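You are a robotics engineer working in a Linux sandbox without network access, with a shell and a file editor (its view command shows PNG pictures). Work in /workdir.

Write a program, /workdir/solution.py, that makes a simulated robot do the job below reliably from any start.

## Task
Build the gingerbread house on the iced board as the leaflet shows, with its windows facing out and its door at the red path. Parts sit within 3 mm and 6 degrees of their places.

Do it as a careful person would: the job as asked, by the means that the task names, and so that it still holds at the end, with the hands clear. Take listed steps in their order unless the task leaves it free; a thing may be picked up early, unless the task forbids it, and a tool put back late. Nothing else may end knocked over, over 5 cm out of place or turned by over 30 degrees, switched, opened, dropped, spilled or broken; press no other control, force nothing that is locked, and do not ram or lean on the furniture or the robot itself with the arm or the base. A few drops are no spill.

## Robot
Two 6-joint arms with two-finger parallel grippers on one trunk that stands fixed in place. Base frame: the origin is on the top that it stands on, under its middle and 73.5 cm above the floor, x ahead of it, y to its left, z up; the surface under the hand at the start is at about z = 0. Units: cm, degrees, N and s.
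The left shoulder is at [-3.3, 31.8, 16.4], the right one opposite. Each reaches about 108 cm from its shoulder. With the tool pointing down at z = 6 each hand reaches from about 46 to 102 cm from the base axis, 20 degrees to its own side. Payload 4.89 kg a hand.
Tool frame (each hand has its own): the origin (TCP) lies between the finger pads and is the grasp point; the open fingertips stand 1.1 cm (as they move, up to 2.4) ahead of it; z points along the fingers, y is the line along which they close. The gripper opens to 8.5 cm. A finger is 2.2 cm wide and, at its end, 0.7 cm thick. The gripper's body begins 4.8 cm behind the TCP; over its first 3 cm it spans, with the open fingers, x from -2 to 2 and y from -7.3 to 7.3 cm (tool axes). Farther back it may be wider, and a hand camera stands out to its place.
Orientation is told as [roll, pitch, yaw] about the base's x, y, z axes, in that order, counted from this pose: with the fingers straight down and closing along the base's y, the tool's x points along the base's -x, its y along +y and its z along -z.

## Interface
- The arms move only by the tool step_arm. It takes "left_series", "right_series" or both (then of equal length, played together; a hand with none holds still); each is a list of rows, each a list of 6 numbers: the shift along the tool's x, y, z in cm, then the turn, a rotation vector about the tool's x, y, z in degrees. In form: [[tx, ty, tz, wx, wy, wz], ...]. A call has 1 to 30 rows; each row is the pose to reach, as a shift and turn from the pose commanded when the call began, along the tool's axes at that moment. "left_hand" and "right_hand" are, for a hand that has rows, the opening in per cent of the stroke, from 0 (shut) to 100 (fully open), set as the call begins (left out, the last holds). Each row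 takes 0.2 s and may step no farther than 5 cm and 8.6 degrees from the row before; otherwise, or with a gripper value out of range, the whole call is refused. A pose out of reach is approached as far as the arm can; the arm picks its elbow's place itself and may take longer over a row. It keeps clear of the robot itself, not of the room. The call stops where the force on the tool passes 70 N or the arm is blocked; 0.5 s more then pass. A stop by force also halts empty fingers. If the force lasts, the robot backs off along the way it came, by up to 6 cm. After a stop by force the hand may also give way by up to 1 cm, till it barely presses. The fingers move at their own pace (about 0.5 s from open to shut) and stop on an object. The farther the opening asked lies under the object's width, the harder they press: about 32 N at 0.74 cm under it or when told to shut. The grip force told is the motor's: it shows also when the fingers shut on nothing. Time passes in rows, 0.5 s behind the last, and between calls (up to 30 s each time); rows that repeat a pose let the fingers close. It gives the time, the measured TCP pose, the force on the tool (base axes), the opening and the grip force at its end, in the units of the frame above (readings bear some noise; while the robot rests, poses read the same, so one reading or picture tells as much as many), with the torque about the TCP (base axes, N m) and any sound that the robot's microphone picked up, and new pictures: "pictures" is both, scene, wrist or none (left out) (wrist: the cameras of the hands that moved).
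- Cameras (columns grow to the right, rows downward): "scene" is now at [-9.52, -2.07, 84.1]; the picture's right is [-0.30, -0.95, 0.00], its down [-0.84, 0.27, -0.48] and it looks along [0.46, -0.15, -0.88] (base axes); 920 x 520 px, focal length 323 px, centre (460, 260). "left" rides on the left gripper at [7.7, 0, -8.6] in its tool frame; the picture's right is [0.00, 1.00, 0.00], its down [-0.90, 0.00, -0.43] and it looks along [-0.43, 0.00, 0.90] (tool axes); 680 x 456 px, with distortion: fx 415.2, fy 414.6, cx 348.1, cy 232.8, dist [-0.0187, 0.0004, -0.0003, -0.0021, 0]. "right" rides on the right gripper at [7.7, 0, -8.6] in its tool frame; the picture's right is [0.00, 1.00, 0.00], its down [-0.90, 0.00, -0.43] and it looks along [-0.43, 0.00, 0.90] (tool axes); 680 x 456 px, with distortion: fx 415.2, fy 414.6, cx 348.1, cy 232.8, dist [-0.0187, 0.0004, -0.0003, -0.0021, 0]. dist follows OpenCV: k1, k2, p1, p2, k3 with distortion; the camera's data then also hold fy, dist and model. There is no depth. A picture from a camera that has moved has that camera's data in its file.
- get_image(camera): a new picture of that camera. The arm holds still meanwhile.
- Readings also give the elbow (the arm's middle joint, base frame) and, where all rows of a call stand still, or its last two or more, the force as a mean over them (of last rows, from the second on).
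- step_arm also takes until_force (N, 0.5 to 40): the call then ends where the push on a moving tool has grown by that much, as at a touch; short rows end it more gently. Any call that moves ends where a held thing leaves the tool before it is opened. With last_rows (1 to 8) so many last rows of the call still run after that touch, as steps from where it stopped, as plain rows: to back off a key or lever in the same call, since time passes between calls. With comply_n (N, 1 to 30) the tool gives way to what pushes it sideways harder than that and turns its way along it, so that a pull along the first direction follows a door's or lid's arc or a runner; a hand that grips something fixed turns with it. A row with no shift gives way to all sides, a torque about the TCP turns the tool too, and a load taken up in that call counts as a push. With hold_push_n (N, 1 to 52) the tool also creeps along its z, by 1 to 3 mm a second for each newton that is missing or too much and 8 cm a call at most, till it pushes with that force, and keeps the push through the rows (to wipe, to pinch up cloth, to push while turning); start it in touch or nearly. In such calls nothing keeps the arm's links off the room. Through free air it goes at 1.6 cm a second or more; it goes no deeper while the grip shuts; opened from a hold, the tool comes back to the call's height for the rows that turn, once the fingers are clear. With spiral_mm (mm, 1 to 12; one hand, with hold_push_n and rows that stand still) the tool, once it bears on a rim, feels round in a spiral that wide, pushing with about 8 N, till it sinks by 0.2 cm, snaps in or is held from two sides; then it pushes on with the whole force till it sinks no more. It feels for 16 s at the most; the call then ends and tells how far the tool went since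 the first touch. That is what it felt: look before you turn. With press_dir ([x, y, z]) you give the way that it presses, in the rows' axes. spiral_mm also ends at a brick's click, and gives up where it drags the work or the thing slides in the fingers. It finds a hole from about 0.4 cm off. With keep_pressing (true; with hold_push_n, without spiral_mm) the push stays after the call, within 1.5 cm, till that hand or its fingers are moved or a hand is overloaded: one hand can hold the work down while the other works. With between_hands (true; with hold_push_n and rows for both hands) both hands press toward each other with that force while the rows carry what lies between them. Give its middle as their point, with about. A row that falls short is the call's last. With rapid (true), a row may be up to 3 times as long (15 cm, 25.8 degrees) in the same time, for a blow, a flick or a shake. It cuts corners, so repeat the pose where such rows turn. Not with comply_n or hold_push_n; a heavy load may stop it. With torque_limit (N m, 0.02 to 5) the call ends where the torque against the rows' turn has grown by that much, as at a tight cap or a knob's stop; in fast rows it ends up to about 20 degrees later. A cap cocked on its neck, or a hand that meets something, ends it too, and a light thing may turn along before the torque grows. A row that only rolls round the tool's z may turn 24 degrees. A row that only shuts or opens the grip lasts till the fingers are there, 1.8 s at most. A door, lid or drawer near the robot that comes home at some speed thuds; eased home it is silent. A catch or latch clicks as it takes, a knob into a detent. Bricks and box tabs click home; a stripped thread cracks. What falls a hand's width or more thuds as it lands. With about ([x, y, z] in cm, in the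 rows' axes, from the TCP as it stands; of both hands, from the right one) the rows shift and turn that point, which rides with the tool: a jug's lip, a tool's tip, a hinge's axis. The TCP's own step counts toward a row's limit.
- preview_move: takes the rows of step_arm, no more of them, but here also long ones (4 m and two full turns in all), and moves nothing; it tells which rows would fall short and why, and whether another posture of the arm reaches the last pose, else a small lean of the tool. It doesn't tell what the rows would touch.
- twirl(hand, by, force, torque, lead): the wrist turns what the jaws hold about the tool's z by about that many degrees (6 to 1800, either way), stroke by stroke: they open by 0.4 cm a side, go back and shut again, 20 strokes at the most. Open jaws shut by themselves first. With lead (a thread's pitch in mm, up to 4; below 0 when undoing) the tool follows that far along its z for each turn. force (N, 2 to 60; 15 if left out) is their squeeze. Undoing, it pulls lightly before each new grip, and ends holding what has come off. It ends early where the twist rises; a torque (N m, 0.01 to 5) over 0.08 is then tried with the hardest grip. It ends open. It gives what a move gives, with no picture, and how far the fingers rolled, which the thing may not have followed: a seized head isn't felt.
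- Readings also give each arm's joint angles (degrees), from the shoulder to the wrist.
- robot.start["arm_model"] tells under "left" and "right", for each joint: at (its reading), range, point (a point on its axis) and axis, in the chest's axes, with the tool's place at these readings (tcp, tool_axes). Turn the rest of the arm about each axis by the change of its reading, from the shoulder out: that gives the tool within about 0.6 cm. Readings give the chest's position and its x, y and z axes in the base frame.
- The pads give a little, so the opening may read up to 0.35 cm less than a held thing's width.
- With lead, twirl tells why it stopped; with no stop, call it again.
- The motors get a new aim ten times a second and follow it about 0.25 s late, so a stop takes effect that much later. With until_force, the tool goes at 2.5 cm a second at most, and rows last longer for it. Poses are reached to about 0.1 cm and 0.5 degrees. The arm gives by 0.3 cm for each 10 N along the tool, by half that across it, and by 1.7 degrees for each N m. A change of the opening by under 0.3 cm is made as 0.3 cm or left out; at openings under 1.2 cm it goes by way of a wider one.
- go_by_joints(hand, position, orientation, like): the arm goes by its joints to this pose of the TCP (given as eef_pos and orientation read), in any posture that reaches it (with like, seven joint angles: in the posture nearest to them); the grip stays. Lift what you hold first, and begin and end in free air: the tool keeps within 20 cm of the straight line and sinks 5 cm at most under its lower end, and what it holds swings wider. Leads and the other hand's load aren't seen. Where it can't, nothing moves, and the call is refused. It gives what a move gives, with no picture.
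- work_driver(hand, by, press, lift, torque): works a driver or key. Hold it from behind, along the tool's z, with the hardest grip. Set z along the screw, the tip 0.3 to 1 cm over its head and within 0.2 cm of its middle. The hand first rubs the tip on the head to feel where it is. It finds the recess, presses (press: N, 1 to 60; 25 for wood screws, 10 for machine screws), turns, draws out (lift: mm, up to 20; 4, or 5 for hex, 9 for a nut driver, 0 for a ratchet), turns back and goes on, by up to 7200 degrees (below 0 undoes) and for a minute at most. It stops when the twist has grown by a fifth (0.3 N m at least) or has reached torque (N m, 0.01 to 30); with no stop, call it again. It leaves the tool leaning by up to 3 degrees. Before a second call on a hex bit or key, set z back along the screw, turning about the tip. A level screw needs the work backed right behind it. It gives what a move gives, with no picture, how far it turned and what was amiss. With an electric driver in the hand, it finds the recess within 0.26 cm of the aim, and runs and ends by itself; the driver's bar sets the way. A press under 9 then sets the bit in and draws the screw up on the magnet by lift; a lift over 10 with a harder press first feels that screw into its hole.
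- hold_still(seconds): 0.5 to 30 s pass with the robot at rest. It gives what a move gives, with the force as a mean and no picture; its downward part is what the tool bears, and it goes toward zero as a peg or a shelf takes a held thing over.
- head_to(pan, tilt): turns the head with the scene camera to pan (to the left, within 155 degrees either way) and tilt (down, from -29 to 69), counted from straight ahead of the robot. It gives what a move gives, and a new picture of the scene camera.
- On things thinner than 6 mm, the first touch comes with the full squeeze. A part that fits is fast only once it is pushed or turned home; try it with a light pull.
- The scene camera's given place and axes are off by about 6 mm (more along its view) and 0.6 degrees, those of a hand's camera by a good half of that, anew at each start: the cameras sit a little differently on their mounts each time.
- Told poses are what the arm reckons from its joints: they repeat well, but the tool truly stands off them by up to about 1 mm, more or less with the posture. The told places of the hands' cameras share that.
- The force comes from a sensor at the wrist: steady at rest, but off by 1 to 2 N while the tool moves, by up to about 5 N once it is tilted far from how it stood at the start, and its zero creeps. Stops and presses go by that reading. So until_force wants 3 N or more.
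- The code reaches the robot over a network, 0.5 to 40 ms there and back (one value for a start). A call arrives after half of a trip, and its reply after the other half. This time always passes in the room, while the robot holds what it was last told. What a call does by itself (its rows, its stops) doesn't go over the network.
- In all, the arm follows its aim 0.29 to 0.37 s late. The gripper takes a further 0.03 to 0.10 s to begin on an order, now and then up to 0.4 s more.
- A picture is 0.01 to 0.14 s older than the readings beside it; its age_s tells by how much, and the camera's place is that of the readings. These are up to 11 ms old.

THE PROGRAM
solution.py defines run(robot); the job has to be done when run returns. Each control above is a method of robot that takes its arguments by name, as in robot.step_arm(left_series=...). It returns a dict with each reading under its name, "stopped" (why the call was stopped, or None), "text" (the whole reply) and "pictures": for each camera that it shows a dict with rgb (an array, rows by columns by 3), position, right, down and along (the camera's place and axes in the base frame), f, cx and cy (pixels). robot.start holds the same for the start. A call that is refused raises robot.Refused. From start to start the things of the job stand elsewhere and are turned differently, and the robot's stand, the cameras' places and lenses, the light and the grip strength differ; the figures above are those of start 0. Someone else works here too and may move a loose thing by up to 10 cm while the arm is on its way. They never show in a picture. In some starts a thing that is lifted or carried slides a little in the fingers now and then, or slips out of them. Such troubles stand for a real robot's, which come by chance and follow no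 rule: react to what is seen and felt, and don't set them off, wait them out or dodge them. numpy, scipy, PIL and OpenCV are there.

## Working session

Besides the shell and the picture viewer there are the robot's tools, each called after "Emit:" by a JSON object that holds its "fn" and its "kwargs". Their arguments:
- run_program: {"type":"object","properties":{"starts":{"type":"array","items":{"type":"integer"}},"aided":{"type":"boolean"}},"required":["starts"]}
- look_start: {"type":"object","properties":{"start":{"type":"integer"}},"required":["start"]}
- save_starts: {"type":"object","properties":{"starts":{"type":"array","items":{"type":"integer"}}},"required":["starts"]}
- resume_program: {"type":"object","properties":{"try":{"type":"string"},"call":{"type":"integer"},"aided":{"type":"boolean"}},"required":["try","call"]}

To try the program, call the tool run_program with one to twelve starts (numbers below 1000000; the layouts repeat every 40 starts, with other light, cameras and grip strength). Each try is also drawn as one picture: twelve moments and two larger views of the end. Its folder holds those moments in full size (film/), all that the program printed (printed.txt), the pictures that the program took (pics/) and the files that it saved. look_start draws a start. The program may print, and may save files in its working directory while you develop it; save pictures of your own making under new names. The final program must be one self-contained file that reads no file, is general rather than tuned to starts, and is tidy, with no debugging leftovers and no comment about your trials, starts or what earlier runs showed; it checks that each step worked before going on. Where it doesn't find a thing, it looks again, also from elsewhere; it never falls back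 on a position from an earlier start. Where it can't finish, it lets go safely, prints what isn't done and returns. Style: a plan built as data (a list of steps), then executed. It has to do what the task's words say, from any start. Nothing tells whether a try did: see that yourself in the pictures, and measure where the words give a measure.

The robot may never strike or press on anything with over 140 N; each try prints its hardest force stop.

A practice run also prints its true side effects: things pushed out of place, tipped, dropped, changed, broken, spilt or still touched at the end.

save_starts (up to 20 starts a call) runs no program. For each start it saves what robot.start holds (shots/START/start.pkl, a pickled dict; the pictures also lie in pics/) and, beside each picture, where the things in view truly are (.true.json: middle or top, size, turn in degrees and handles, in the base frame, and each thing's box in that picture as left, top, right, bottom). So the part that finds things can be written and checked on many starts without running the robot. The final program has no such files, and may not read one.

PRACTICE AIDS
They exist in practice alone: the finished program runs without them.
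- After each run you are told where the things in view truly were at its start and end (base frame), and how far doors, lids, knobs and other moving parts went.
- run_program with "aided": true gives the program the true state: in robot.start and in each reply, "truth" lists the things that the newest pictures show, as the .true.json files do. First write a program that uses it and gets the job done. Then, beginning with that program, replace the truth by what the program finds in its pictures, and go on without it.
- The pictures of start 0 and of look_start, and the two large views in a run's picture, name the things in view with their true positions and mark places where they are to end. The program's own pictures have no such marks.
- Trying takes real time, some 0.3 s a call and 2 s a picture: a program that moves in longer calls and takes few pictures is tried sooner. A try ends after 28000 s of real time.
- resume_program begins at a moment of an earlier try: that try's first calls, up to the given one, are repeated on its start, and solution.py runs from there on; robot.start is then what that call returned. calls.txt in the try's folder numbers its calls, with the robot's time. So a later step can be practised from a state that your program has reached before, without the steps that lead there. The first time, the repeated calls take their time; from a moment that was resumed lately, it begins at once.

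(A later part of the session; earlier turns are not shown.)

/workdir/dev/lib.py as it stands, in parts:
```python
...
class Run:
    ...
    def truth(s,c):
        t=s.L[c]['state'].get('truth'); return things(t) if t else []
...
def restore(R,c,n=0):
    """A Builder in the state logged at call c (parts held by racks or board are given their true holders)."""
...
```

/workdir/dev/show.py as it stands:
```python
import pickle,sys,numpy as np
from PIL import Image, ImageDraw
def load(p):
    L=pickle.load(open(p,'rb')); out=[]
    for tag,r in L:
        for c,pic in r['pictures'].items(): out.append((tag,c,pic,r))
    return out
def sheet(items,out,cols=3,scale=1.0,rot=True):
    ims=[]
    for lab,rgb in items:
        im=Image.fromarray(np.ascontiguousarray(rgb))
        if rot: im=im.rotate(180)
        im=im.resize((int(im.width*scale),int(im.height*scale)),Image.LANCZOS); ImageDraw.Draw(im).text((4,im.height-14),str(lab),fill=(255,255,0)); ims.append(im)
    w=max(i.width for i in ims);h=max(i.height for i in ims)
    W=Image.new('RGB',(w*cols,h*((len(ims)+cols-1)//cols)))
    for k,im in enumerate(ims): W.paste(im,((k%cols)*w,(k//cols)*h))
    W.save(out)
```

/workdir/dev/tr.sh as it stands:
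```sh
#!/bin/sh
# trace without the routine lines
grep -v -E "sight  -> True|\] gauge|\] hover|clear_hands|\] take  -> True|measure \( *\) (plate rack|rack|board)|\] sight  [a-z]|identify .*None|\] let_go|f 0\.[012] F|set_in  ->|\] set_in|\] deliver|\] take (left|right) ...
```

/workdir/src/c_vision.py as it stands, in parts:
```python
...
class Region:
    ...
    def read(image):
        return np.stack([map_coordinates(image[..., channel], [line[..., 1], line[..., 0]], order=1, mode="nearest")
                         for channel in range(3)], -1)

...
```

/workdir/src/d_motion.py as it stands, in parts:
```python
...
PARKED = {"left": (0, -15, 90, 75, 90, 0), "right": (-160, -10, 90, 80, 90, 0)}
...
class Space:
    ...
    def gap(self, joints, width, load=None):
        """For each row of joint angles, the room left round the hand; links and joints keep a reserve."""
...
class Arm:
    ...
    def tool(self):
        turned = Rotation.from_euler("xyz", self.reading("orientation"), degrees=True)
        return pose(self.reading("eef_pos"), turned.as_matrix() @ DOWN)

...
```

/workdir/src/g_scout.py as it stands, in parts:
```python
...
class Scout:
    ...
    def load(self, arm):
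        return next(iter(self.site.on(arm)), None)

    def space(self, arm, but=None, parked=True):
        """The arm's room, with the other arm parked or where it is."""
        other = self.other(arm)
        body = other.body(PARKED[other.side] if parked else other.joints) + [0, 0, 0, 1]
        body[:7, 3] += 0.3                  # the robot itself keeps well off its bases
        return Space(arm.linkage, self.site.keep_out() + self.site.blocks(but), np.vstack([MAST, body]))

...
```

```bash
cd /workdir; sed -n 301,511p src/c_vision.py
```

```text
    place, fit = fit_pose(shape, [picture], place, (1, 1, 0.3 * slack, 0.4, 0.4, 5), slack, others)
    mark = fit.share * agreement(picture, *template(picture, shape, place, others, 2500))[0]
    return place, mark * in_view(picture, shape, place, others) * min(1, 0.5 / fit.doubt[:2].max())


def in_view(picture, shape, place, others):
    """1 where at least half of the thing's lower outline lies in plain view, else less."""
    points = apply(place, corners(shape))
    points = points[points[:, 2] < 8]
    pixels = picture.pixels(points)
    clear = picture.cast(pixels, list(others))[0] > np.linalg.norm(points - picture.camera[:3, 3], axis=1) - 1
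    return min(1.0, 2 * np.mean(picture.holds(pixels) & clear))


def path_shown(pictures, place):
    """How much red the pictures show where a board in this pose has its path."""
    spots = Region(place, (-1.5, -8.5), (1.5, -4.5)).grid(0.25, 2.1)
    return sum(agreement(picture, spots, np.full(len(spots), COLOUR["red"]))[0] for picture in pictures)


def fit_held(shape, pictures, place, pinch, grip, others):
    """A held part's pose after any slide between the pads, and the share of its borders that bear that out."""
    doubt = np.maximum(grip.play * [0.3, 0, 0.4, 3, 5, 3], 0.06)
    rest, thinned = inverse(pinch) @ place, 0.07 / grip.width          # the pads make it look thinner

    def fit_from(start):
        def layout(row):
            squeezed = from_row(start + row[:6]) @ np.diag([1, 1 - thinned + row[6], 1, 1])
            return [(pinch @ squeezed @ rest, each.camera) for each in pictures]

        fit = fit_views(shape, pictures, layout, [*doubt, 0.02 + 0.5 * thinned], 0.6, others)
        return pinch @ from_row((start + fit.values[:6]) * grip.play) @ rest, fit.share

    best = fit_from(np.zeros(6))
    slides = (0.7, 0), (1.4, 0), (2.1, 0), (2.8, 0), (0.3, 9), (0.3, -9), (-0.6, 0)
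    for z, pitch in slides if best[1] < 0.75 else ():
        slid, share = fit_from(np.array([0, 0, z, 0, pitch, 0]))
        best = (slid, share) if share > best[1] + 0.05 else best
    return best


def crests(picture):
    """For each pixel, how much it lies on the crest of an edge, by the edge's normal: the terms xx, 2 xy and yy."""
    smooth = cv2.GaussianBlur(picture.rgb, (0, 0), 0.7)
    across, down = (cv2.Sobel(smooth, -1, *order, scale=1 / 8) for order in ((1, 0), (0, 1)))
    terms = np.dstack([(across ** 2).sum(2), 2 * (across * down).sum(2), (down ** 2).sum(2)])
    return terms / np.maximum(cv2.dilate(terms[..., 0] + terms[..., 2], np.ones((5, 5))), 16)[..., None]


def trace(shape, pictures, place, pivot, reach, others, lead=0.0):
    """Follows a small part by trying its edges, whatever their colours, at every shift and turn within reach.

    The reach is a row about the pivot, counted from the lead along the pivot's z. Gives the best pose, and
    from 0 to 1 how well the pictures bear it out.
    """
    rest, images, steps = inverse(pivot) @ place, [crests(each) for each in pictures], np.repeat([0.1, 1.7], 3)
    expected = max(20, sum(len(borders(each, shape, place, others, True)[0]) for each in pictures))

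    def rate(middle, counts, scale, blur):
        rows = middle + scale * steps * list(product(*(range(-count, count + 1) for count in counts)))
        axes = Rotation.from_rotvec(rows[:, 3:], degrees=True).as_matrix().transpose(0, 2, 1)
        hits = [np.zeros((len(rows), 0))]
        for picture, image in zip(pictures, images):
            points, _, normals, _, _ = borders(picture, shape, pivot @ from_row(middle) @ rest, others, True)
            if len(points):
                pixels = picture.pixels(apply(pivot, apply(rest, points) @ axes + rows[:, None, :3]))
                terms = cv2.remap(cv2.GaussianBlur(image, (0, 0), blur), np.float32(pixels), None, cv2.INTER_LINEAR)
                hits.append((terms * normals[:, [0, 0, 1]] * normals[:, [0, 1, 1]]).sum(2))
        shares = np.hstack(hits).sum(1) / max(np.hstack(hits).shape[1], 0.8 * expected)
        return rows, expected * shares - np.minimum((rows / steps) ** 2, 2).sum(1), shares

    def refine(row):
        for count, scale, blur in ((3, 0.4, 1.0), (2, 0.15, 0.6)):
            rows, marks, shares = rate(row, count * (np.array(reach) > 0), scale, blur)
            row = rows[marks.argmax()]
        return marks.max(), pivot @ from_row(row) @ rest, min(1.0, 1.5 * shares[marks.argmax()])

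    rows, marks, _ = rate(np.r_[lead * Z, 0, 0, 0], (reach / steps).astype(int), 1, 1.5)
    found = [refine(np.zeros(6))]
    for _ in range(6):
        found.append(refine(rows[marks.argmax()]))
        marks[(np.abs(rows - rows[marks.argmax()]) < 2.5 * steps).all(1)] = -np.inf
    return max(found, key=lambda each: each[0])[1:]


def insight(picture, shape, place, pinch, others):
    """How much this view would tell about each way in which a held part can slide between the pads, as a matrix."""
    points, pixels, normals, _, _ = borders(picture, shape, place, others, shape in SMALL)
    reach = np.linalg.norm(apply(inverse(pinch) @ place, corners(shape)), axis=1).max()
    slides = [pinch @ slide @ inverse(pinch) @ place for slide in (shift(x=0.3), shift(z=0.3), turn(Y, 20 / reach))]
    slopes = np.array([((picture.pixels(apply(slid, points)) - pixels) * normals).sum(1) for slid in slides])
    return slopes @ slopes.T / (4 + 0.15 * len(points))


# ------------------------------------------------------ parts that have fallen

def surface(shape, count=220):
    """Points over the shape, their colours, and their outward directions, each as long as its area."""
    low, high = corners(shape).min(0), corners(shape).max(0)
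    size, found = high - low, []
    cells = np.ceil(size / np.sqrt(2 * size @ np.roll(size, 1) / count))
    for axis, sign in product(range(3), (1, -1)):
        counts, outward = np.where(np.arange(3) == axis, 1, cells), sign * np.eye(3)[axis]
        eye = (low + high) / 2 + 500 * outward
        rays = unit(low + size * list(product(*((np.arange(n) + 0.5) / n for n in counts))) - eye)
        depth, colour, owner = cast_rays(eye, rays, [(shape.solids, np.eye(4))])
        area = np.prod(size / counts) / size[axis]
        found += [(eye + ray * way, tone, area * outward)
                  for ray, way, tone in zip(rays[owner == 0], depth[owner == 0], colour[owner == 0])]
    return map(np.array, zip(*found))


def block_distance(points, low, high):
    """How far points lie outside a box; below 0 inside it."""
    out = np.maximum(low - points, points - high)
    return np.sqrt((np.maximum(out, 0) ** 2).sum(-1)) + np.minimum(out.max(-1), 0)


class Clearance:
    """How far places round a spot lie from the table and the known things."""
    STEP = 0.3

    def __init__(self, spot, blocks):
        self.low = np.r_[spot[:2] - 21, -1.5]
        self.size = np.array([140, 140, 70])
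        grid = self.low + (np.stack(np.indices(self.size, np.float32), -1) + 0.5) * self.STEP
        self.values = np.minimum(grid[..., 2], 3)
        for low, high, frame in blocks:
            cells = (apply(frame, list(product(*zip(low - 3, high + 3)))) - self.low) / self.STEP
            near = tuple(map(slice, *np.clip([cells.min(0), cells.max(0)], 0, self.size).astype(int)))
            self.values[near] = np.minimum(self.values[near], block_distance(apply(inverse(frame), grid[near]), low, high))

    def at(self, points):
        cells = np.clip((points - self.low) / self.STEP, 0, self.size - 1).astype(int)
        return self.values[cells[..., 0], cells[..., 1], cells[..., 2]]


class Surprise:
    """What a picture shows, on a coarse grid, that the known things and the bare table do not explain."""
    STEP = 3

    def __init__(self, picture, scene, region):
        grid = np.stack(np.meshgrid(*(np.arange(1, size - 1, self.STEP) for size in picture.size)), -1)
        self.picture, self.pixels, self.shape = picture, grid.reshape(-1, 2), grid.shape[:2]
        self.depth, colour, owner = picture.cast(self.pixels, scene)
        printed = np.isin(owner, [index for index, (solids, _) in enumerate(scene) if solids is LEAFLET.solids])
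        unknown = (colour < 0) | printed | (owner < 0) & ~region.holds(picture.on_level(self.pixels, 0))
        expected = (colour[:, None] == np.arange(len(COLOURS))) | unknown[:, None]
        expected = cv2.dilate(expected.reshape(*self.shape, -1).astype(np.uint8), np.ones((3, 3)))
        chances = picture.chances()[grid[..., 1], grid[..., 0]].astype(np.float32)
        explained = np.minimum((chances * expected).sum(2, keepdims=True), 1)
        self.gain = np.log((chances + 0.15) / (explained + 0.15)).reshape(len(self.pixels), -1) * ~unknown[:, None]

    def patches(self, shape):
        """The pixels of unexplained patches that have one of the shape's strong colours."""
        colours = list({COLOUR[solid.colour] for solid in shape.solids} - {COLOUR["white"]})
        mask = (self.gain[:, colours].max(1) > 0.7).reshape(self.shape).astype(np.uint8)
        return self.pixels[cv2.morphologyEx(mask, cv2.MORPH_OPEN, np.ones((2, 2))).ravel() > 0]

    def worth(self, points, colours, facing):
        """For each set of surface points, how much of the picture they explain, less what they contradict."""
        sight = self.picture.camera[:3, 3] - points
        distance = np.linalg.norm(sight, axis=2)
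        cells = (self.picture.pixels(points) // self.STEP).clip(-1, 1e4).astype(int)
        inside = ((cells >= 0) & (cells < self.shape[::-1])).all(2)
        index = np.where(inside, cells[..., 1] * self.shape[1] + cells[..., 0], 0)
        area = np.maximum((facing * sight).sum(2), 0) / distance
        return (area * inside * (distance < self.depth[index] + 0.3) * self.gain[index, colours]).sum(1)


def guesses(views, shape, clearance):
    """Poses of a part, resting in any way, that explain much of what is unexplained: bred from random ones."""
    points, colours, facing = surface(shape)
    middle, areas, chance = points.mean(0), np.linalg.norm(facing, axis=1), np.random.default_rng(0)

    def worth(places, turned):
        axes = turned.as_matrix().transpose(0, 2, 1)
        spots = (points - middle) @ axes + places[:, None]
        gaps = clearance.at(spots)
        unsound = 4 * np.clip(-gaps / 0.3, 0, 2) @ areas + 0.1 * areas.sum() * np.maximum(gaps.min(1) - 0.2, 0)
        return sum(view.worth(spots, colours, facing @ axes) for view in views) - unsound

    patches = [(view.picture, view.patches(shape)) for view in views]
    places = [picture.on_level(chance.choice(pixels, 3000), chance.exponential(4, (3000, 1)))
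              for picture, pixels in patches if len(pixels) > 4]
    if not places:
        return []
    places = np.vstack(places) + chance.normal(size=(3000 * len(places), 3)) * np.sqrt(areas.sum()) / 12
    turned = Rotation.from_quat(chance.normal(size=(len(places), 4)))
    marks = np.concatenate([worth(places[i:i + 1500], turned[i:i + 1500]) for i in range(0, len(places), 1500)])
    for keep, stride in zip(np.geomspace(300, 12, 30).astype(int), np.geomspace(1, 0.06, 30)):
        parents = np.repeat(np.argsort(-marks)[:keep], 10)
        steps = chance.normal(size=(len(parents), 6)) * stride * (np.arange(len(parents)) % 10 > 0)[:, None]
        places = places[parents] + steps[:, :3] * np.sqrt(areas.sum()) / 12
        turned = Rotation.from_rotvec(20 * steps[:, 3:], degrees=True) * turned[parents]
        marks = worth(places, turned)
        best = marks.reshape(keep, 10).argmax(1) + 10 * np.arange(keep)
        places, turned, marks = places[best], turned[best], marks[best]
    found = []
    for best, flip in product(np.argsort(-marks), [np.eye(4)] + [turn(axis, 180) for axis in (X, Y, Z)]):
        place = pose(places[best], turned[best].as_matrix()) @ flip @ pose(-middle)
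        found += [place] * all((np.array(apart(place, old)) > (0.7, 10)).any() for old in found)
    return found[:16]


def vouch(pictures, shape, place, scene):
    """Refines a pose in all six ways, and tells from 0 to 1 how well the pictures bear it out."""
    middle = pose(apply(place, corners(shape)).mean(0))
    place, fit = fit_pose(shape, pictures, place, (0.5, 0.5, 0.5, 6, 6, 6), 0.9, scene, middle)
    marks = [agreement(picture, *template(picture, shape, place, scene, 2500))[0] for picture in pictures]
    return place, fit.share * np.mean(sorted(marks)[-2:]) * min(1, 0.15 / fit.doubt[:3].max())
```

```bash
cd /workdir; cat dev/zoom.py | head -40; cat dev/lib.py | head -90; tail -5 runs/039_start37/printed.txt
```

```text
# zoom.py name run:call ... : crops round the held (or named) part, with the model's edges
exec(open('/workdir/dev/lib.py').read())
ims=[]
for x in sys.argv[2:]:
    run,c=x.split(':'); R=Run(run)
    for c in [k for y in c.split(',') for k in (R.withpics(*map(int,y.split('-'))) if '-' in y else [int(y)])]:
        if not R.L[c]['pics']: continue
        p=R.pic(c)
        th=[t for t in R.L[c]['things'] if sys.argv[1] in t[0]]; th=[t for t in th if t[2] in('left','right')] or th
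        name,T,h=th[0]; sh=SH[name]; box=crop_box(p,sh,T,30); s=min(310/(box[2:]-box[:2]).max(),6)
        im=draw(p,[(sh,T)],s,box); ims.append((f'{run[4:]} {c} {p.side}',im))
sheet(ims,'/tmp/a.png',4,1,False)
import sys,glob,json,pickle,time,os
for f in sorted(glob.glob('/workdir/src/*.py')): exec(compile(open(f).read(),f,'exec'))
from PIL import Image, ImageDraw
sys.path.insert(0,'/workdir/dev')
from show import load, sheet
np.set_printoptions(precision=3,suppress=True,linewidth=170)
SH={'iced stone board':BOARD,'gingerbread wall':WALL,'door gable':DOOR_GABLE,'window gable':WINDOW_GABLE,'gingerbread roof':ROOF,'pink ridge wafer':WAFER,'red chimney':CHIMNEY,'biscuit tree':TREE,'orange lollipop':LOLLIPOP,'gingerbread leaflet':LEAFLET}
def things(t): return t['things'] if isinstance(t,dict) else t
def start_truth(s):
    out={}
    for f in glob.glob(f'/workdir/shots/{s}/pics/*.true.json'):
        for t in things(json.load(open(f))): out[(t['name'],tuple(t['centre']))]=t
    return list(out.values())
def tpose(t):
    sh=SH[t['name']]; c=np.array(t['centre'],float)
    if sh is LOLLIPOP: return None
    return pose([c[0],c[1],t['foot_top_z'][0]])@turn(Z,t['yaw'])
def draw(pic,scene,scale=2,box=None,marks=True):
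    im=np.clip(pic.rgb,0,255).astype('u1'); im=cv2.resize(im,None,fx=scale,fy=scale,interpolation=cv2.INTER_CUBIC)
    for k,(sh,T) in enumerate(scene):
        P,px,n,a,b=borders(pic,sh,T,[(s.solids,t) for j,(s,t) in enumerate(scene) if j!=k])
        if not len(P): continue
        off,ok=find_borders(pic,px,n,a,b,2)
        for p,o,g in zip(px,off,ok):
            cv2.circle(im,tuple(np.rint((p+.5)*scale-.5).astype(int)),1,(0,255,0) if g and abs(o)<1.2 else (255,0,255),-1)
    if box is not None: im=im[int(box[1]*scale):int(box[3]*scale),int(box[0]*scale):int(box[2]*scale)]
    return im
def crop_box(pic,sh,T,pad=25):
    o=pic.pixels(apply(T,corners(sh))); return np.r_[np.maximum(o.min(0)-pad,0),np.minimum(o.max(0)+pad,pic.size)]
COLS=np.array([(90,130,200),(255,255,255),(60,60,60),(140,70,20),(220,180,110),(255,130,200),(220,0,0),(0,200,0),(255,140,0),(255,255,0)])
def classmap(p): return (p.chances().astype('f4')@COLS).clip(0,255).astype('u1')
def tool_of(r,side): return pose(r[side+'_eef_pos'],Rotation.from_euler('xyz',r[side+'_orientation'],degrees=True).as_matrix()@DOWN)
def wpic(d,mount=None,tint=None):
    tag,c,pic,r=d; p=Picture(pic); p.tool=tool_of(r,c)
    if mount is not None: p.camera=p.tool@mount
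    if tint is not None: p.tint=tint
    p.cover=[(finger_solids(r[c+'_grip_width']),p.tool)]
    return p
SH.update({'plate rack':PLATE_RACK,'tree rack':TREE_RACK})
class Run:
    def __init__(s,name): s.L={e['call']:e for e in pickle.load(open(f'/workdir/runs/{name}/log.pkl','rb'))}
    def pic(s,c):
        e=s.L[c]; side,d=next(iter(e['pics'].items())); d=dict(d,rgb=cv2.imdecode(d['rgb'],1)); p=Picture(d); p.raw=d['rgb']; p.side=side
        if side!='scene':
            n=s.L.get(c+1,e); p.tool=tool_of(e['state'],side); p.camera=p.tool@e['mounts'][side]
            if n['tints'][side] is not None: p.tint=n['tints'][side]
            p.cover=[(finger_solids(e['state'][side+'_grip_width']),p.tool)]
        return p
    def scene(s,c): return [(SH[n],T) for n,T,h in s.L[c]['things']]
    def withpics(s,a=0,b=9999): return [c for c,e in s.L.items() if e['pics'] and a<=c<=b]
    def truth(s,c):
        t=s.L[c]['state'].get('truth'); return things(t) if t else []
class FakeRobot0:
    def __init__(s,n): s.start=pickle.load(open(f'/workdir/shots/{n}/start.pkl','rb'))
def restore(R,c,n=0):
    """A Builder in the state logged at call c (parts held by racks or board are given their true holders)."""
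    b=Builder(FakeRobot0(n)); e=R.L[c]; b.link.state=dict(e['state'],pictures={}); S=b.site; S.bench=e['bench']
    for a in b.arms: a.mount=e['mounts'][a.side]; a.calibrated=True
    for name,T,h in e['things']:
        sh=SH[name]; S.things.append(Thing(sh,T,None,next((s.kind for s in PLAN if s.kind.shape is sh),None)))
    for t,(name,T,h) in zip(S.things,e['things']):
        if h: t.holder=b.arms[h=='right'] if h in('left','right') else S.all(SH[h])[0]; t.put(T)
    return b
left wall: the wall slipped out of the fingers.
left wall: the wall has turned too far in the fingers.
Not done: left wall, right wall, window gable, door gable, left roof, right roof, ridge wafer, chimney, left tree, right tree, lollipop.
VERDICT ['left wall off 20.05 tilt 0 yaw 86', 'right wall off 26.96 tilt 0 yaw 94', 'window gable off 5.52 tilt 90 yaw 25', 'door gable off 23.19 tilt 0 yaw 4', 'left roof off 27.91 tilt 40 yaw 83', 'right roof off 20.28 tilt 40 yaw 97', 'ridge wafer off 25.39 tilt 0 yaw 20', 'chimney off 35.76 tilt 0 yaw 21', 'left tree off 29.52 tilt 0 yaw 4', 'right tree off 10.44 tilt 0 yaw 4', 'lollipop off 30.73 tilt 95 yaw 0']
calls 709 clock 1963.3 cpu 132
```

```bash
cd /workdir; cat runs/039_start38/printed.txt | cut -c1-200 | uniq -c; dev/tr.sh 039_start38 190 | grep -v -E "\] (wall|gable) ->" | awk '/do left roof/{f=1} f' | head -110
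```

```text
      1 left roof: the right arm was stopped on its way.
      1 left roof: found no free way for the right arm.
     10 left roof: found no place to put the roof down.
      1 Not done: left roof, right roof, ridge wafer, chimney, left tree, right tree, lollipop.
      1 While withdrawing: found no place to put the roof down.
      1 While withdrawing: found no free way for the right arm.
      1 VERDICT ['left roof off 15.31 tilt 5 yaw 71', 'right roof off 14.32 tilt 5 yaw 109', 'ridge wafer off 23.04 tilt 0 yaw 74', 'chimney off 35.25 tilt 0 yaw 3', 'left tree off 29.98 tilt 0 yaw 0', 'right
      1 calls 152 clock 512.5 cpu 484
[103 320s] do left roof
[103 320s] choose left roof -> (Move(1.56 right roof <34.55,-40.71,-0.04 h155.0 t0.1> grasp1.64<-0.31,0.00,3.20 h90.0 t0.0> to roof<36.06,-6.76,8.04 h90.5 t40.1>)) cpu2.1
[107 336s] roof -> (<34.38,-40.65,-0.05 h155.1 t0.0> 0.92) 
[108 339s] roof -> (<34.39,-40.61,-0.04 h155.1 t0.1> 0.88) 
[109 343s] roof -> (<34.36,-40.61,-0.03 h155.1 t0.1> 0.86) 
[112 346s] . right w 1.56 f 11.0 F [-0.3, 0.0, 1.4] z 3.19 
[113 348s] TRUE [-0.05 -0.06 -0.06] yaw 155.0 tilt 0 vs <34.33,-40.62,2.94 h155.1 t0.1>
[114 353s] TRUE [ 1.62 -6.89 28.52] yaw -98.0 tilt 158 vs <36.46,-5.51,18.87 h93.3 t39.2>
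[114 353s] SETBACK in hover the right arm was stopped on its way
[114 353s] do left roof
[115 355s] retrieve roof
[124 393s] seek -> (<31.84,-27.09,2.11 h-100.0 t29.9> 0.72) cpu5.7
[124 393s] NOTED roof <31.84,-27.09,2.11 h-100.0 t29.9> askew True depth 0.0 (array([0.05, 0.13, 0.14]), -100.0, 150)
[124 393s] inspect 
[131 426s] sits ( ) gable -> True 
[131 426s] sits ( ) gable -> True 
[131 426s] choose left roof -> (Move(2.97 right roof <31.84,-27.09,2.11 h-100.0 t29.9> grasp0.6<3.75,1.65,0.30 h60.0 t90.0> to roof<21.59,-11.44,7.49 h159.3 t45.0>) Move(0.00 left roof <31.8
[133 440s] roof -> (<31.86,-27.05,2.18 h-99.8 t31.3> 0.91) 
[133 440s] roof -> (<31.89,-27.07,2.21 h-99.7 t30.8> 0.99) 
[134 443s] roof -> (<31.87,-27.05,2.17 h-99.8 t31.5> 0.89) 
[134 443s] roof -> (<31.87,-27.06,2.18 h-99.8 t31.5> 0.85) 
[135 446s] roof -> (<31.87,-27.05,2.18 h-99.8 t31.3> 0.89) 
[135 446s] roof -> (<31.87,-27.04,2.18 h-99.9 t31.3> 0.91) 
[138 450s] . right w 0.36 f 40.8 F [0.2, 1.3, 1.9] z 3.87 
[139 452s] TRUE [0.01 0.15 0.16] yaw -102.0 tilt 149 vs <31.86,-27.04,5.18 h-99.9 t31.3>
[140 459s] TRUE [0.02 0.06 0.12] yaw 161.0 tilt 45 vs <21.51,-11.38,34.95 h159.3 t45.0>
[141 462s] TRUE [0.02 0.15 0.13] yaw 161.0 tilt 45 vs <21.64,-11.53,7.42 h159.3 t45.1>
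[143 468s] fit_held -> (<21.67,-11.63,7.32 h160.6 t45.1> 0.85) 
[144 470s] fit_held -> (<21.69,-11.58,7.35 h160.8 t45.1> 0.78) 
[145 474s] fit_held -> (<21.68,-11.59,7.35 h160.8 t45.1> 0.78) 
[148 477s] . left w 1.59 f 14.6 F [1.5, 0.6, -2.2] z 9.41 
[150 480s] SETBACK in hover found no free way for the right arm
[150 480s] do left roof
[150 480s] lay_down left roof roof<12.75,14.32,0.00 h135.0 t0.0>
[150 480s] SETBACK in lay_down found no free way for the right arm
[150 480s] lay_down left roof roof<12.75,14.32,0.00 h135.0 t0.0>
[150 480s] SETBACK in lay_down found no free way for the right arm
[150 480s] SETBACK in hover found no free way for the right arm
[150 480s] pass_on left roof
[150 480s] lay_down left roof roof<12.34,14.88,4.20 h160.9 t45.1>
[150 480s] SETBACK in lay_down found no free way for the right arm
[150 480s] do left roof
[150 480s] lay_down left roof roof<12.75,14.32,0.00 h135.0 t0.0>
[150 480s] SETBACK in lay_down found no free way for the right arm
[150 480s] lay_down left roof roof<12.75,14.32,0.00 h135.0 t0.0>
[150 480s] SETBACK in lay_down found no free way for the right arm
[150 480s] SETBACK in hover found no free way for the right arm
[150 480s] pass_on left roof
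[150 480s] lay_down left roof roof<12.34,14.88,4.20 h160.9 t45.1>
[150 480s] SETBACK in lay_down found no free way for the right arm
[150 480s] do left roof
[150 480s] lay_down left roof roof<12.75,14.32,0.00 h135.0 t0.0>
[150 480s] SETBACK in lay_down found no free way for the right arm
[150 480s] lay_down left roof roof<12.75,14.32,0.00 h135.0 t0.0>
[150 480s] SETBACK in lay_down found no free way for the right arm
[150 480s] SETBACK in hover found no free way for the right arm
[150 480s] pass_on left roof
[150 480s] lay_down left roof roof<12.34,14.88,4.20 h160.9 t45.1>
[150 480s] SETBACK in lay_down found no free way for the right arm
[150 480s] do left roof
[150 480s] lay_down left roof roof<12.75,14.32,0.00 h135.0 t0.0>
[150 480s] SETBACK in lay_down found no free way for the right arm
[150 480s] lay_down left roof roof<12.75,14.32,0.00 h135.0 t0.0>
[150 480s] SETBACK in lay_down found no free way for the right arm
[150 480s] SETBACK in hover found no free way for the right arm
[150 480s] pass_on left roof
[150 480s] lay_down left roof roof<12.34,14.88,4.20 h160.9 t45.1>
[150 480s] SETBACK in lay_down found no free way for the right arm
[150 480s] do left roof
[150 480s] lay_down left roof roof<12.75,14.32,0.00 h135.0 t0.0>
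[150 480s] SETBACK in lay_down found no free way for the right arm
[150 480s] lay_down left roof roof<12.75,14.32,0.00 h135.0 t0.0>
[150 480s] SETBACK in lay_down found no free way for the right arm
[150 480s] SETBACK in hover found no free way for the right arm
[150 480s] pass_on left roof
[150 480s] lay_down left roof roof<12.34,14.88,4.20 h160.9 t45.1>
[150 480s] SETBACK in lay_down found no free way for the right arm
[150 480s] do left roof
[150 480s] lay_down left roof roof<12.75,14.32,0.00 h135.0 t0.0>
[150 480s] SETBACK in lay_down found no free way for the right arm
[150 480s] lay_down left roof roof<12.75,14.32,0.00 h135.0 t0.0>
[150 480s] SETBACK in lay_down found no free way for the right arm
[150 480s] SETBACK in hover found no free way for the right arm
[150 480s] pass_on left roof
[150 480s] lay_down left roof roof<12.34,14.88,4.20 h160.9 t45.1>
[150 480s] SETBACK in lay_down found no free way for the right arm
[150 480s] do left roof
[150 480s] lay_down left roof roof<12.75,14.32,0.00 h135.0 t0.0>
[150 480s] SETBACK in lay_down found no free way for the right arm
[150 480s] lay_down left roof roof<12.75,14.32,0.00 h135.0 t0.0>
[150 480s] SETBACK in lay_down found no free way for the right arm
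[150 480s] SETBACK in hover found no free way for the right arm
[150 480s] pass_on left roof
[150 480s] lay_down left roof roof<12.34,14.88,4.20 h160.9 t45.1>
[150 480s] SETBACK in lay_down found no free way for the right arm
[150 480s] do left roof
[150 480s] lay_down left roof roof<12.75,14.32,0.00 h135.0 t0.0>
[150 480s] SETBACK in lay_down found no free way for the right arm
[150 480s] lay_down left roof roof<12.75,14.32,0.00 h135.0 t0.0>
[150 480s] SETBACK in lay_down found no free way for the right arm
[150 480s] SETBACK in hover found no free way for the right arm
[150 480s] pass_on left roof
[150 480s] lay_down left roof roof<12.34,14.88,4.20 h160.9 t45.1>
[150 480s] SETBACK in lay_down found no free way for the right arm
[150 480s] do left roof
[150 480s] lay_down left roof roof<12.75,14.32,0.00 h135.0 t0.0>
[150 480s] SETBACK in lay_down found no free way for the right arm
[150 480s] lay_down left roof roof<12.75,14.32,0.00 h135.0 t0.0>
[150 480s] SETBACK in lay_down found no free way for the right arm
[150 480s] SETBACK in hover found no free way for the right arm
```

```bash
cd /workdir; ls runs/039_start38; grep -n -i -E "sound|crack" runs/039_start38/trace.txt | head; sed -n 112,116p runs/039_start38/calls.txt; sed -n 136,140p runs/039_start38/calls.txt;  grep -E "^ *\[13[5-8] " runs/039_start38/trace.txt | cut -c1-150
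cat > /tmp/t1.py <<'E'
exec(open('/workdir/dev/lib.py').read())
R=Run('039_start38'); b=restore(R,150)
L,Rr=b.arms
print(L.joints,Rr.joints, L.tool[:3,3], Rr.tool[:3,3], L.tool[:3,2], Rr.tool[:3,2])
sp=b.space(Rr,None,parked=False)
print('gap now',sp.gap(Rr.joints,Rr.width), 'parked', sp.gap(np.array(PARKED['right'],float),Rr.width))
sp2=b.space(L,b.load(L),parked=False); print(sp2.gap(L.joints,L.width))
for c in (113,114,115,138,139):
    print(c,R.L[c]['state']['text'][:300].replace('\n',' | '))
    print([ {k:v for k,v in t.items() if k not in ('box','handles')} for t in R.truth(c) if 'roof' in t['name']])
E
python /tmp/t1.py
```

```text
calls.txt
film
film.png
log.pkl
pics
printed.txt
solution.py
trace.txt
112 346.1 s step_arm
113 347.8 s step_arm
114 352.9 s step_arm
115 355.2 s step_arm
116 356.8 s step_arm
136 447.5 s step_arm
137 448.8 s step_arm
138 450.3 s step_arm
139 451.9 s step_arm
140 458.8 s step_arm
    [135 446s]   . right w 2.64 f 0.0 F [2.2, 0.1, 3.2] z 3.91  
    [135 446s] sight  roof
      [135 446s] measure (    ) roof -> (<31.87,-27.05,2.18 h-99.8 t31.3> 0.89) 
      [135 446s] measure () roof -> (<31.87,-27.04,2.18 h-99.9 t31.3> 0.91) 
    [135 446s] sight  -> True 
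    [136 448s]   . right w 2.64 f 0.1 F [1.0, 0.4, 3.1] z 3.93  
    [137 449s]   . right w 1.32 f 0.1 F [0.5, 1.0, 3.4] z 3.89  
    [138 450s]   . right w 0.36 f 40.8 F [0.2, 1.3, 1.9] z 3.87  
[59.712 44.642 64.875 64.233 90.217 61.316] [ 71.585   8.083 117.846  92.396 121.814  51.499] [ 23.08 -13.63   9.4 ] [16.35 -8.88 12.8 ] [-0.355  0.616 -0.704] [ 0.352 -0.612 -0.708]
gap now [0.343] parked [2.633]
[0.343]
113 clock: 347.8 | left_eef_pos: [42.88, 28.49, 43.37] | left_orientation: [0.0, -0.1, 0.1] | left_contact_force: [0.1, -0.3, 0.0] | left_moment: [0.02, 0.01, 0.03] | left_grip_width: 8.52 | left_finger_force: 0.1 | left_joint angles: [0.2, -15.0, 0.0, 90.1, 75.1, 90.0, 0.2] | left_elbow: [-5.02, 41.29, 57.5] | right_eef
[{'name': 'gingerbread roof', 'centre': [23.4, -34.6, 1.1], 'size': [6.8, 11.6, 2.2], 'yaw': 180.0, 'tilt': 0, 'foot_top_z': [0.0, 2.2]}, {'name': 'gingerbread roof', 'centre': [34.4, -40.6, 4.1], 'size': [6.8, 11.6, 2.2], 'yaw': 155.0, 'tilt': 0, 'foot_top_z': [3.0, 5.2]}]
114 clock: 352.9 | left_eef_pos: [42.87, 28.5, 43.37] | left_orientation: [0.0, -0.1, 0.1] | left_contact_force: [0.3, -0.1, -0.2] | left_moment: [0.01, 0.04, 0.02] | left_grip_width: 8.52 | left_finger_force: 0.0 | left_joint angles: [0.2, -15.0, 0.0, 90.1, 75.1, 90.0, 0.2] | left_elbow: [-5.02, 41.29, 57.5] | right_eef
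[{'name': 'gingerbread roof', 'centre': [23.4, -34.6, 1.1], 'size': [6.8, 11.6, 2.2], 'yaw': 180.0, 'tilt': 0, 'foot_top_z': [0.0, 2.2]}, {'name': 'gingerbread roof', 'centre': [34.6, -28.1, 1.9], 'size': [6.8, 11.6, 2.2], 'yaw': -98.0, 'tilt': 158, 'foot_top_z': [-0.8, 4.6]}]
115 clock: 355.2 | left_eef_pos: [42.87, 28.49, 43.37] | left_orientation: [0.0, -0.1, 0.1] | left_contact_force: [0.3, -0.6, 0.3] | left_moment: [0.08, 0.03, 0.02] | left_grip_width: 8.52 | left_finger_force: 0.0 | left_joint angles: [0.2, -15.0, 0.0, 90.1, 75.1, 90.0, 0.2] | left_elbow: [-5.02, 41.29, 57.5] | right_eef
[{'name': 'gingerbread roof', 'centre': [23.3, -34.6, 1.1], 'size': [6.8, 11.6, 2.2], 'yaw': 180.0, 'tilt': 0, 'foot_top_z': [0.0, 2.2]}, {'name': 'gingerbread roof', 'centre': [31.8, -27.5, 1.3], 'size': [6.8, 11.6, 2.2], 'yaw': -100.0, 'tilt': 150, 'foot_top_z': [-1.4, 3.9]}]
138 clock: 450.3 | left_eef_pos: [42.85, 28.7, 43.35] | left_orientation: [-0.2, 0.2, 0.0] | left_contact_force: [0.5, -0.6, -0.5] | left_mean force: [0.44, -0.73, -0.52] | left_moment: [0.07, 0.08, 0.01] | left_grip_width: 8.52 | left_finger_force: 0.1 | left_joint angles: [-0.3, -15.0, 0.0, 90.0, 74.9, 89.8, -0.2] | le
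[{'name': 'gingerbread roof', 'centre': [23.1, -34.6, 1.1], 'size': [6.8, 11.6, 2.2], 'yaw': -178.0, 'tilt': 0, 'foot_top_z': [0.0, 2.2]}, {'name': 'gingerbread roof', 'centre': [31.7, -27.4, 1.3], 'size': [6.8, 11.6, 2.2], 'yaw': -102.0, 'tilt': 150, 'foot_top_z': [-1.4, 4.0]}]
139 clock: 451.9 | left_eef_pos: [42.85, 28.7, 43.35] | left_orientation: [-0.2, 0.2, 0.0] | left_contact_force: [0.4, -0.8, -0.5] | left_moment: [0.11, 0.07, 0.0] | left_grip_width: 8.52 | left_finger_force: 0.2 | left_joint angles: [-0.2, -15.0, 0.0, 90.0, 74.8, 89.8, -0.2] | left_elbow: [-5.01, 41.28, 57.49] | right_e
[{'name': 'gingerbread roof', 'centre': [23.1, -34.6, 1.1], 'size': [6.8, 11.6, 2.2], 'yaw': -178.0, 'tilt': 0, 'foot_top_z': [0.0, 2.2]}, {'name': 'gingerbread roof', 'centre': [31.7, -27.4, 4.3], 'size': [6.8, 11.6, 2.2], 'yaw': -102.0, 'tilt': 149, 'foot_top_z': [1.5, 7.0]}]
```

View /workdir/runs/039_start38/film.png

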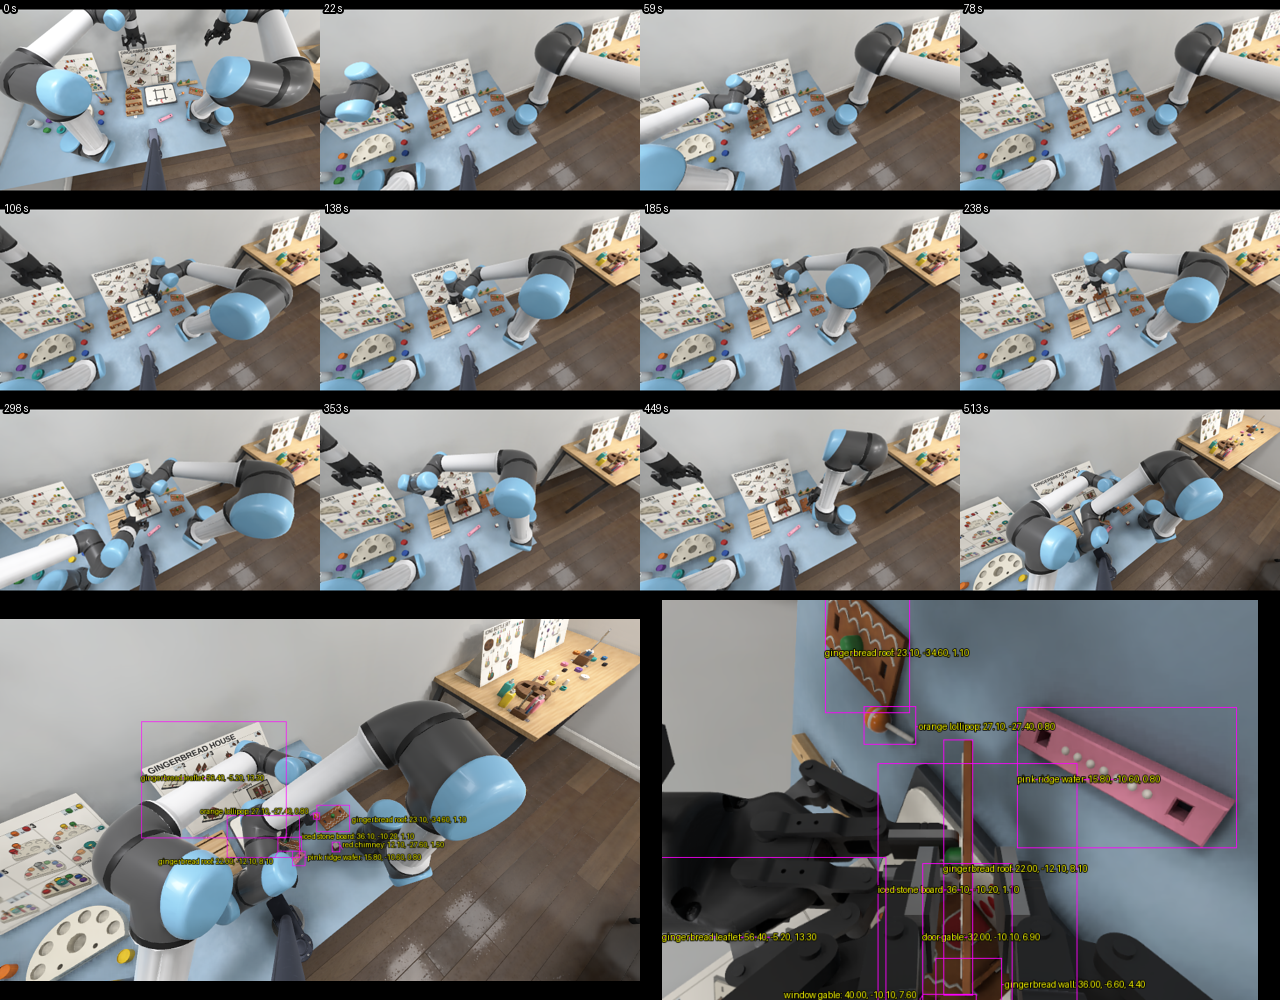

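```bash
cd /workdir; for r in runs/03[3-9]*; do grep -E "\. (left|right) w [0-9.]+ f [0-9.]+" $r/trace.txt | awk -v r=$r '{for(i=1;i<=NF;i++) if($i=="w"){w=$(i+1);f=$(i+3)}; if(f>17 && last<=17) print r,$1,w,f; last=f}'; done | sed 's/runs\///' | tr '\n' ';'; echo; cp solution.py /tmp/sol_keep.py; printf 'def run(robot):\n    print(robot.start["right_grip_width"], robot.start["right_finger_force"], robot.start["right_eef_pos"])\n' > solution.py
```

```text
034_start13 [36 0.48 32.3;034_start13 [230 0.51 33.3;034_start15 [47 0.48 32.3;034_start3 [71 0.45 33.0;034_start3 [78 0.45 32.7;034_start7 [36 0.47 32.6;034_start9 [37 0.44 34.6;035_start0 [247 0.48 30.2;035_start22 [34 0.48 30.2;035_start22 [275 0.53 31.0;035_start22 [282 0.53 30.8;035_start9 [40 0.44 34.6;037_start43 [204 0.43 39.1;037_start43 [255 2.2 18.9;037_start49 [34 0.44 34.5;037_start49 [262 0.48 34.0;037_start49 [287 0.44 34.5;037_start55 [223 0.44 38.8;037_start55 [298 0.48 39.1;037_start55 [340 2.24 18.9;037_start58 [59 0.4 39.5;037_start58 [66 0.4 39.9;037_start71 [209 0.43 36.3;037_start72 [48 0.44 34.0;037_start72 [237 0.48 35.2;037_start72 [282 0.44 33.9;037_start79 [34 0.45 36.3;038_start12 [215 0.56 24.5;038_start12 [222 0.53 24.3;038_start12 [396 2.03 23.1;038_start24 [207 0.51 26.6;038_start28 [44 0.55 19.4;038_start28 [64 0.55 18.7;038_start28 [71 0.55 18.7;038_start28 [365 0.61 20.5;038_start30 [37 0.56 18.5;038_start30 [203 0.6 19.1;038_start30 [288 2.08 18.0;038_start34 [232 0.44 34.6;038_start39 [34 0.48 28.2;038_start39 [313 0.48 29.2;039_start12 [219 0.56 24.6;039_start12 [226 0.53 24.2;039_start18 [36 0.56 19.0;039_start18 [306 0.56 19.8;039_start18 [344 0.48 17.4;039_start29 [373 0.45 35.5;039_start35 [31 0.48 31.4;039_start35 [214 0.48 32.0;039_start36 [248 2.23 17.8;039_start37 [128 0.44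 28.1;039_start37 [289 0.47 28.5;039_start38 [34 0.36 40.3;039_start38 [138 0.36 40.8;grep: runs/033_start6/trace.txt: No such file or directory
```

Emit:
{"fn": "resume_program", "kwargs": {"try": "039_start38", "call": 137, "aided": true}}

```text
start 38: the program ran to its end; ended at 449 s after 0 calls; force stops 0; side effects: house roof1 is still touched; house lolly is still touched; picture: runs/040_start38/film.png
truly, at the start (base frame, cm): iced stone board middle [36.1, -10.2, 1.1], turned -90.0 degrees; gingerbread wall middle [23.5, 11.5, 3.4], turned -90.0 degrees; gingerbread wall middle [29.5, 11.5, 3.4], turned -90.0 degrees; door gable middle [35.5, 11.5, 5.9], turned -90.0 degrees; window gable middle [41.5, 11.5, 6.6], turned -90.0 degrees; gingerbread roof middle [23.4, -34.6, 1.1], turned 180.0 degrees; gingerbread roof middle [34.4, -40.6, 1.1], turned 155.0 degrees; pink ridge wafer middle [15.8, -10.6, 0.8], turned -164.0 degrees; red chimney middle [12.1, -27.6, 1.5], turned -93.0 degrees; biscuit tree middle [43.5, -35.5, 3.7], turned -90.0 degrees; biscuit tree middle [43.5, -28.7, 3.7], turned -90.0 degrees; orange lollipop middle [34.0, -27.6, 1.2], turned 17.0 degrees; gingerbread leaflet middle [56.4, -5.2, 13.3], turned -90.0 degrees; black round brush middle [38.0, 31.0, 6.9], turned -90.0 degrees
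truly, at the end (base frame, cm): iced stone board middle [36.1, -10.2, 1.1], turned -90.0 degrees; gingerbread wall middle [36.0, -6.6, 4.4], turned -180.0 degrees; gingerbread wall middle [36.0, -13.7, 4.4], turned 0.0 degrees; door gable middle [32.0, -10.1, 6.9], turned -90.0 degrees; window gable middle [40.0, -10.1, 7.6], turned 90.0 degrees; gingerbread roof middle [23.1, -34.6, 1.1], turned -178.0 degrees; gingerbread roof middle [31.7, -27.5, 1.3], turned -101.0 degrees; pink ridge wafer middle [15.8, -10.6, 0.8], turned -164.0 degrees; red chimney middle [12.1, -27.6, 1.5], turned -93.0 degrees; biscuit tree middle [43.5, -35.5, 3.7], turned -90.0 degrees; biscuit tree middle [43.5, -28.7, 3.7], turned -90.0 degrees; orange lollipop middle [27.1, -27.5, 0.8], turned -177.0 degrees; gingerbread leaflet middle [56.4, -5.2, 13.3], turned -90.0 degrees; black round brush middle [38.0, 31.0, 6.9], turned -90.0 degrees; pink round brush middle [38.0, 36.0, 6.9], turned -90.0 degrees
1.32 0.0 [29.75, -30.07, 3.89]
```

Emit:
{"fn": "resume_program", "kwargs": {"try": "039_start38", "call": 141, "aided": true}}

```text
start 38: the program ran to its end; ended at 462 s after 0 calls; force stops 0; side effects: house roof1 broken; house roof1 is still touched; picture: runs/041_start38/film.png
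truly, at the start (base frame, cm): iced stone board middle [36.1, -10.2, 1.1], turned -90.0 degrees; gingerbread wall middle [23.5, 11.5, 3.4], turned -90.0 degrees; gingerbread wall middle [29.5, 11.5, 3.4], turned -90.0 degrees; door gable middle [35.5, 11.5, 5.9], turned -90.0 degrees; window gable middle [41.5, 11.5, 6.6], turned -90.0 degrees; gingerbread roof middle [23.4, -34.6, 1.1], turned 180.0 degrees; gingerbread roof middle [34.4, -40.6, 1.1], turned 155.0 degrees; pink ridge wafer middle [15.8, -10.6, 0.8], turned -164.0 degrees; red chimney middle [12.1, -27.6, 1.5], turned -93.0 degrees; biscuit tree middle [43.5, -35.5, 3.7], turned -90.0 degrees; biscuit tree middle [43.5, -28.7, 3.7], turned -90.0 degrees; orange lollipop middle [34.0, -27.6, 1.2], turned 17.0 degrees; gingerbread leaflet middle [56.4, -5.2, 13.3], turned -90.0 degrees; black round brush middle [38.0, 31.0, 6.9], turned -90.0 degrees
truly, at the end (base frame, cm): iced stone board middle [36.1, -10.2, 1.1], turned -90.0 degrees; gingerbread wall middle [36.0, -6.6, 4.4], turned -180.0 degrees; door gable middle [32.0, -10.1, 6.9], turned -90.0 degrees; window gable middle [40.0, -10.1, 7.6], turned 90.0 degrees; gingerbread roof middle [23.1, -34.6, 1.1], turned -178.0 degrees; gingerbread roof middle [22.1, -12.4, 7.8], turned 156.0 degrees; pink ridge wafer middle [15.8, -10.6, 0.8], turned -164.0 degrees; red chimney middle [12.1, -27.6, 1.5], turned -93.0 degrees; biscuit tree middle [43.5, -35.5, 3.7], turned -90.0 degrees; biscuit tree middle [43.5, -28.7, 3.7], turned -90.0 degrees; orange lollipop middle [27.1, -27.4, 0.8], turned -178.0 degrees; black round brush middle [38.0, 31.0, 6.9], turned -90.0 degrees; pink round brush middle [38.0, 36.0, 6.9], turned -90.0 degrees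; gingerbread leaflet middle [56.4, -5.2, 13.3], turned -90.0 degrees
0.36 40.5 [18.05, -11.87, 9.33]
```

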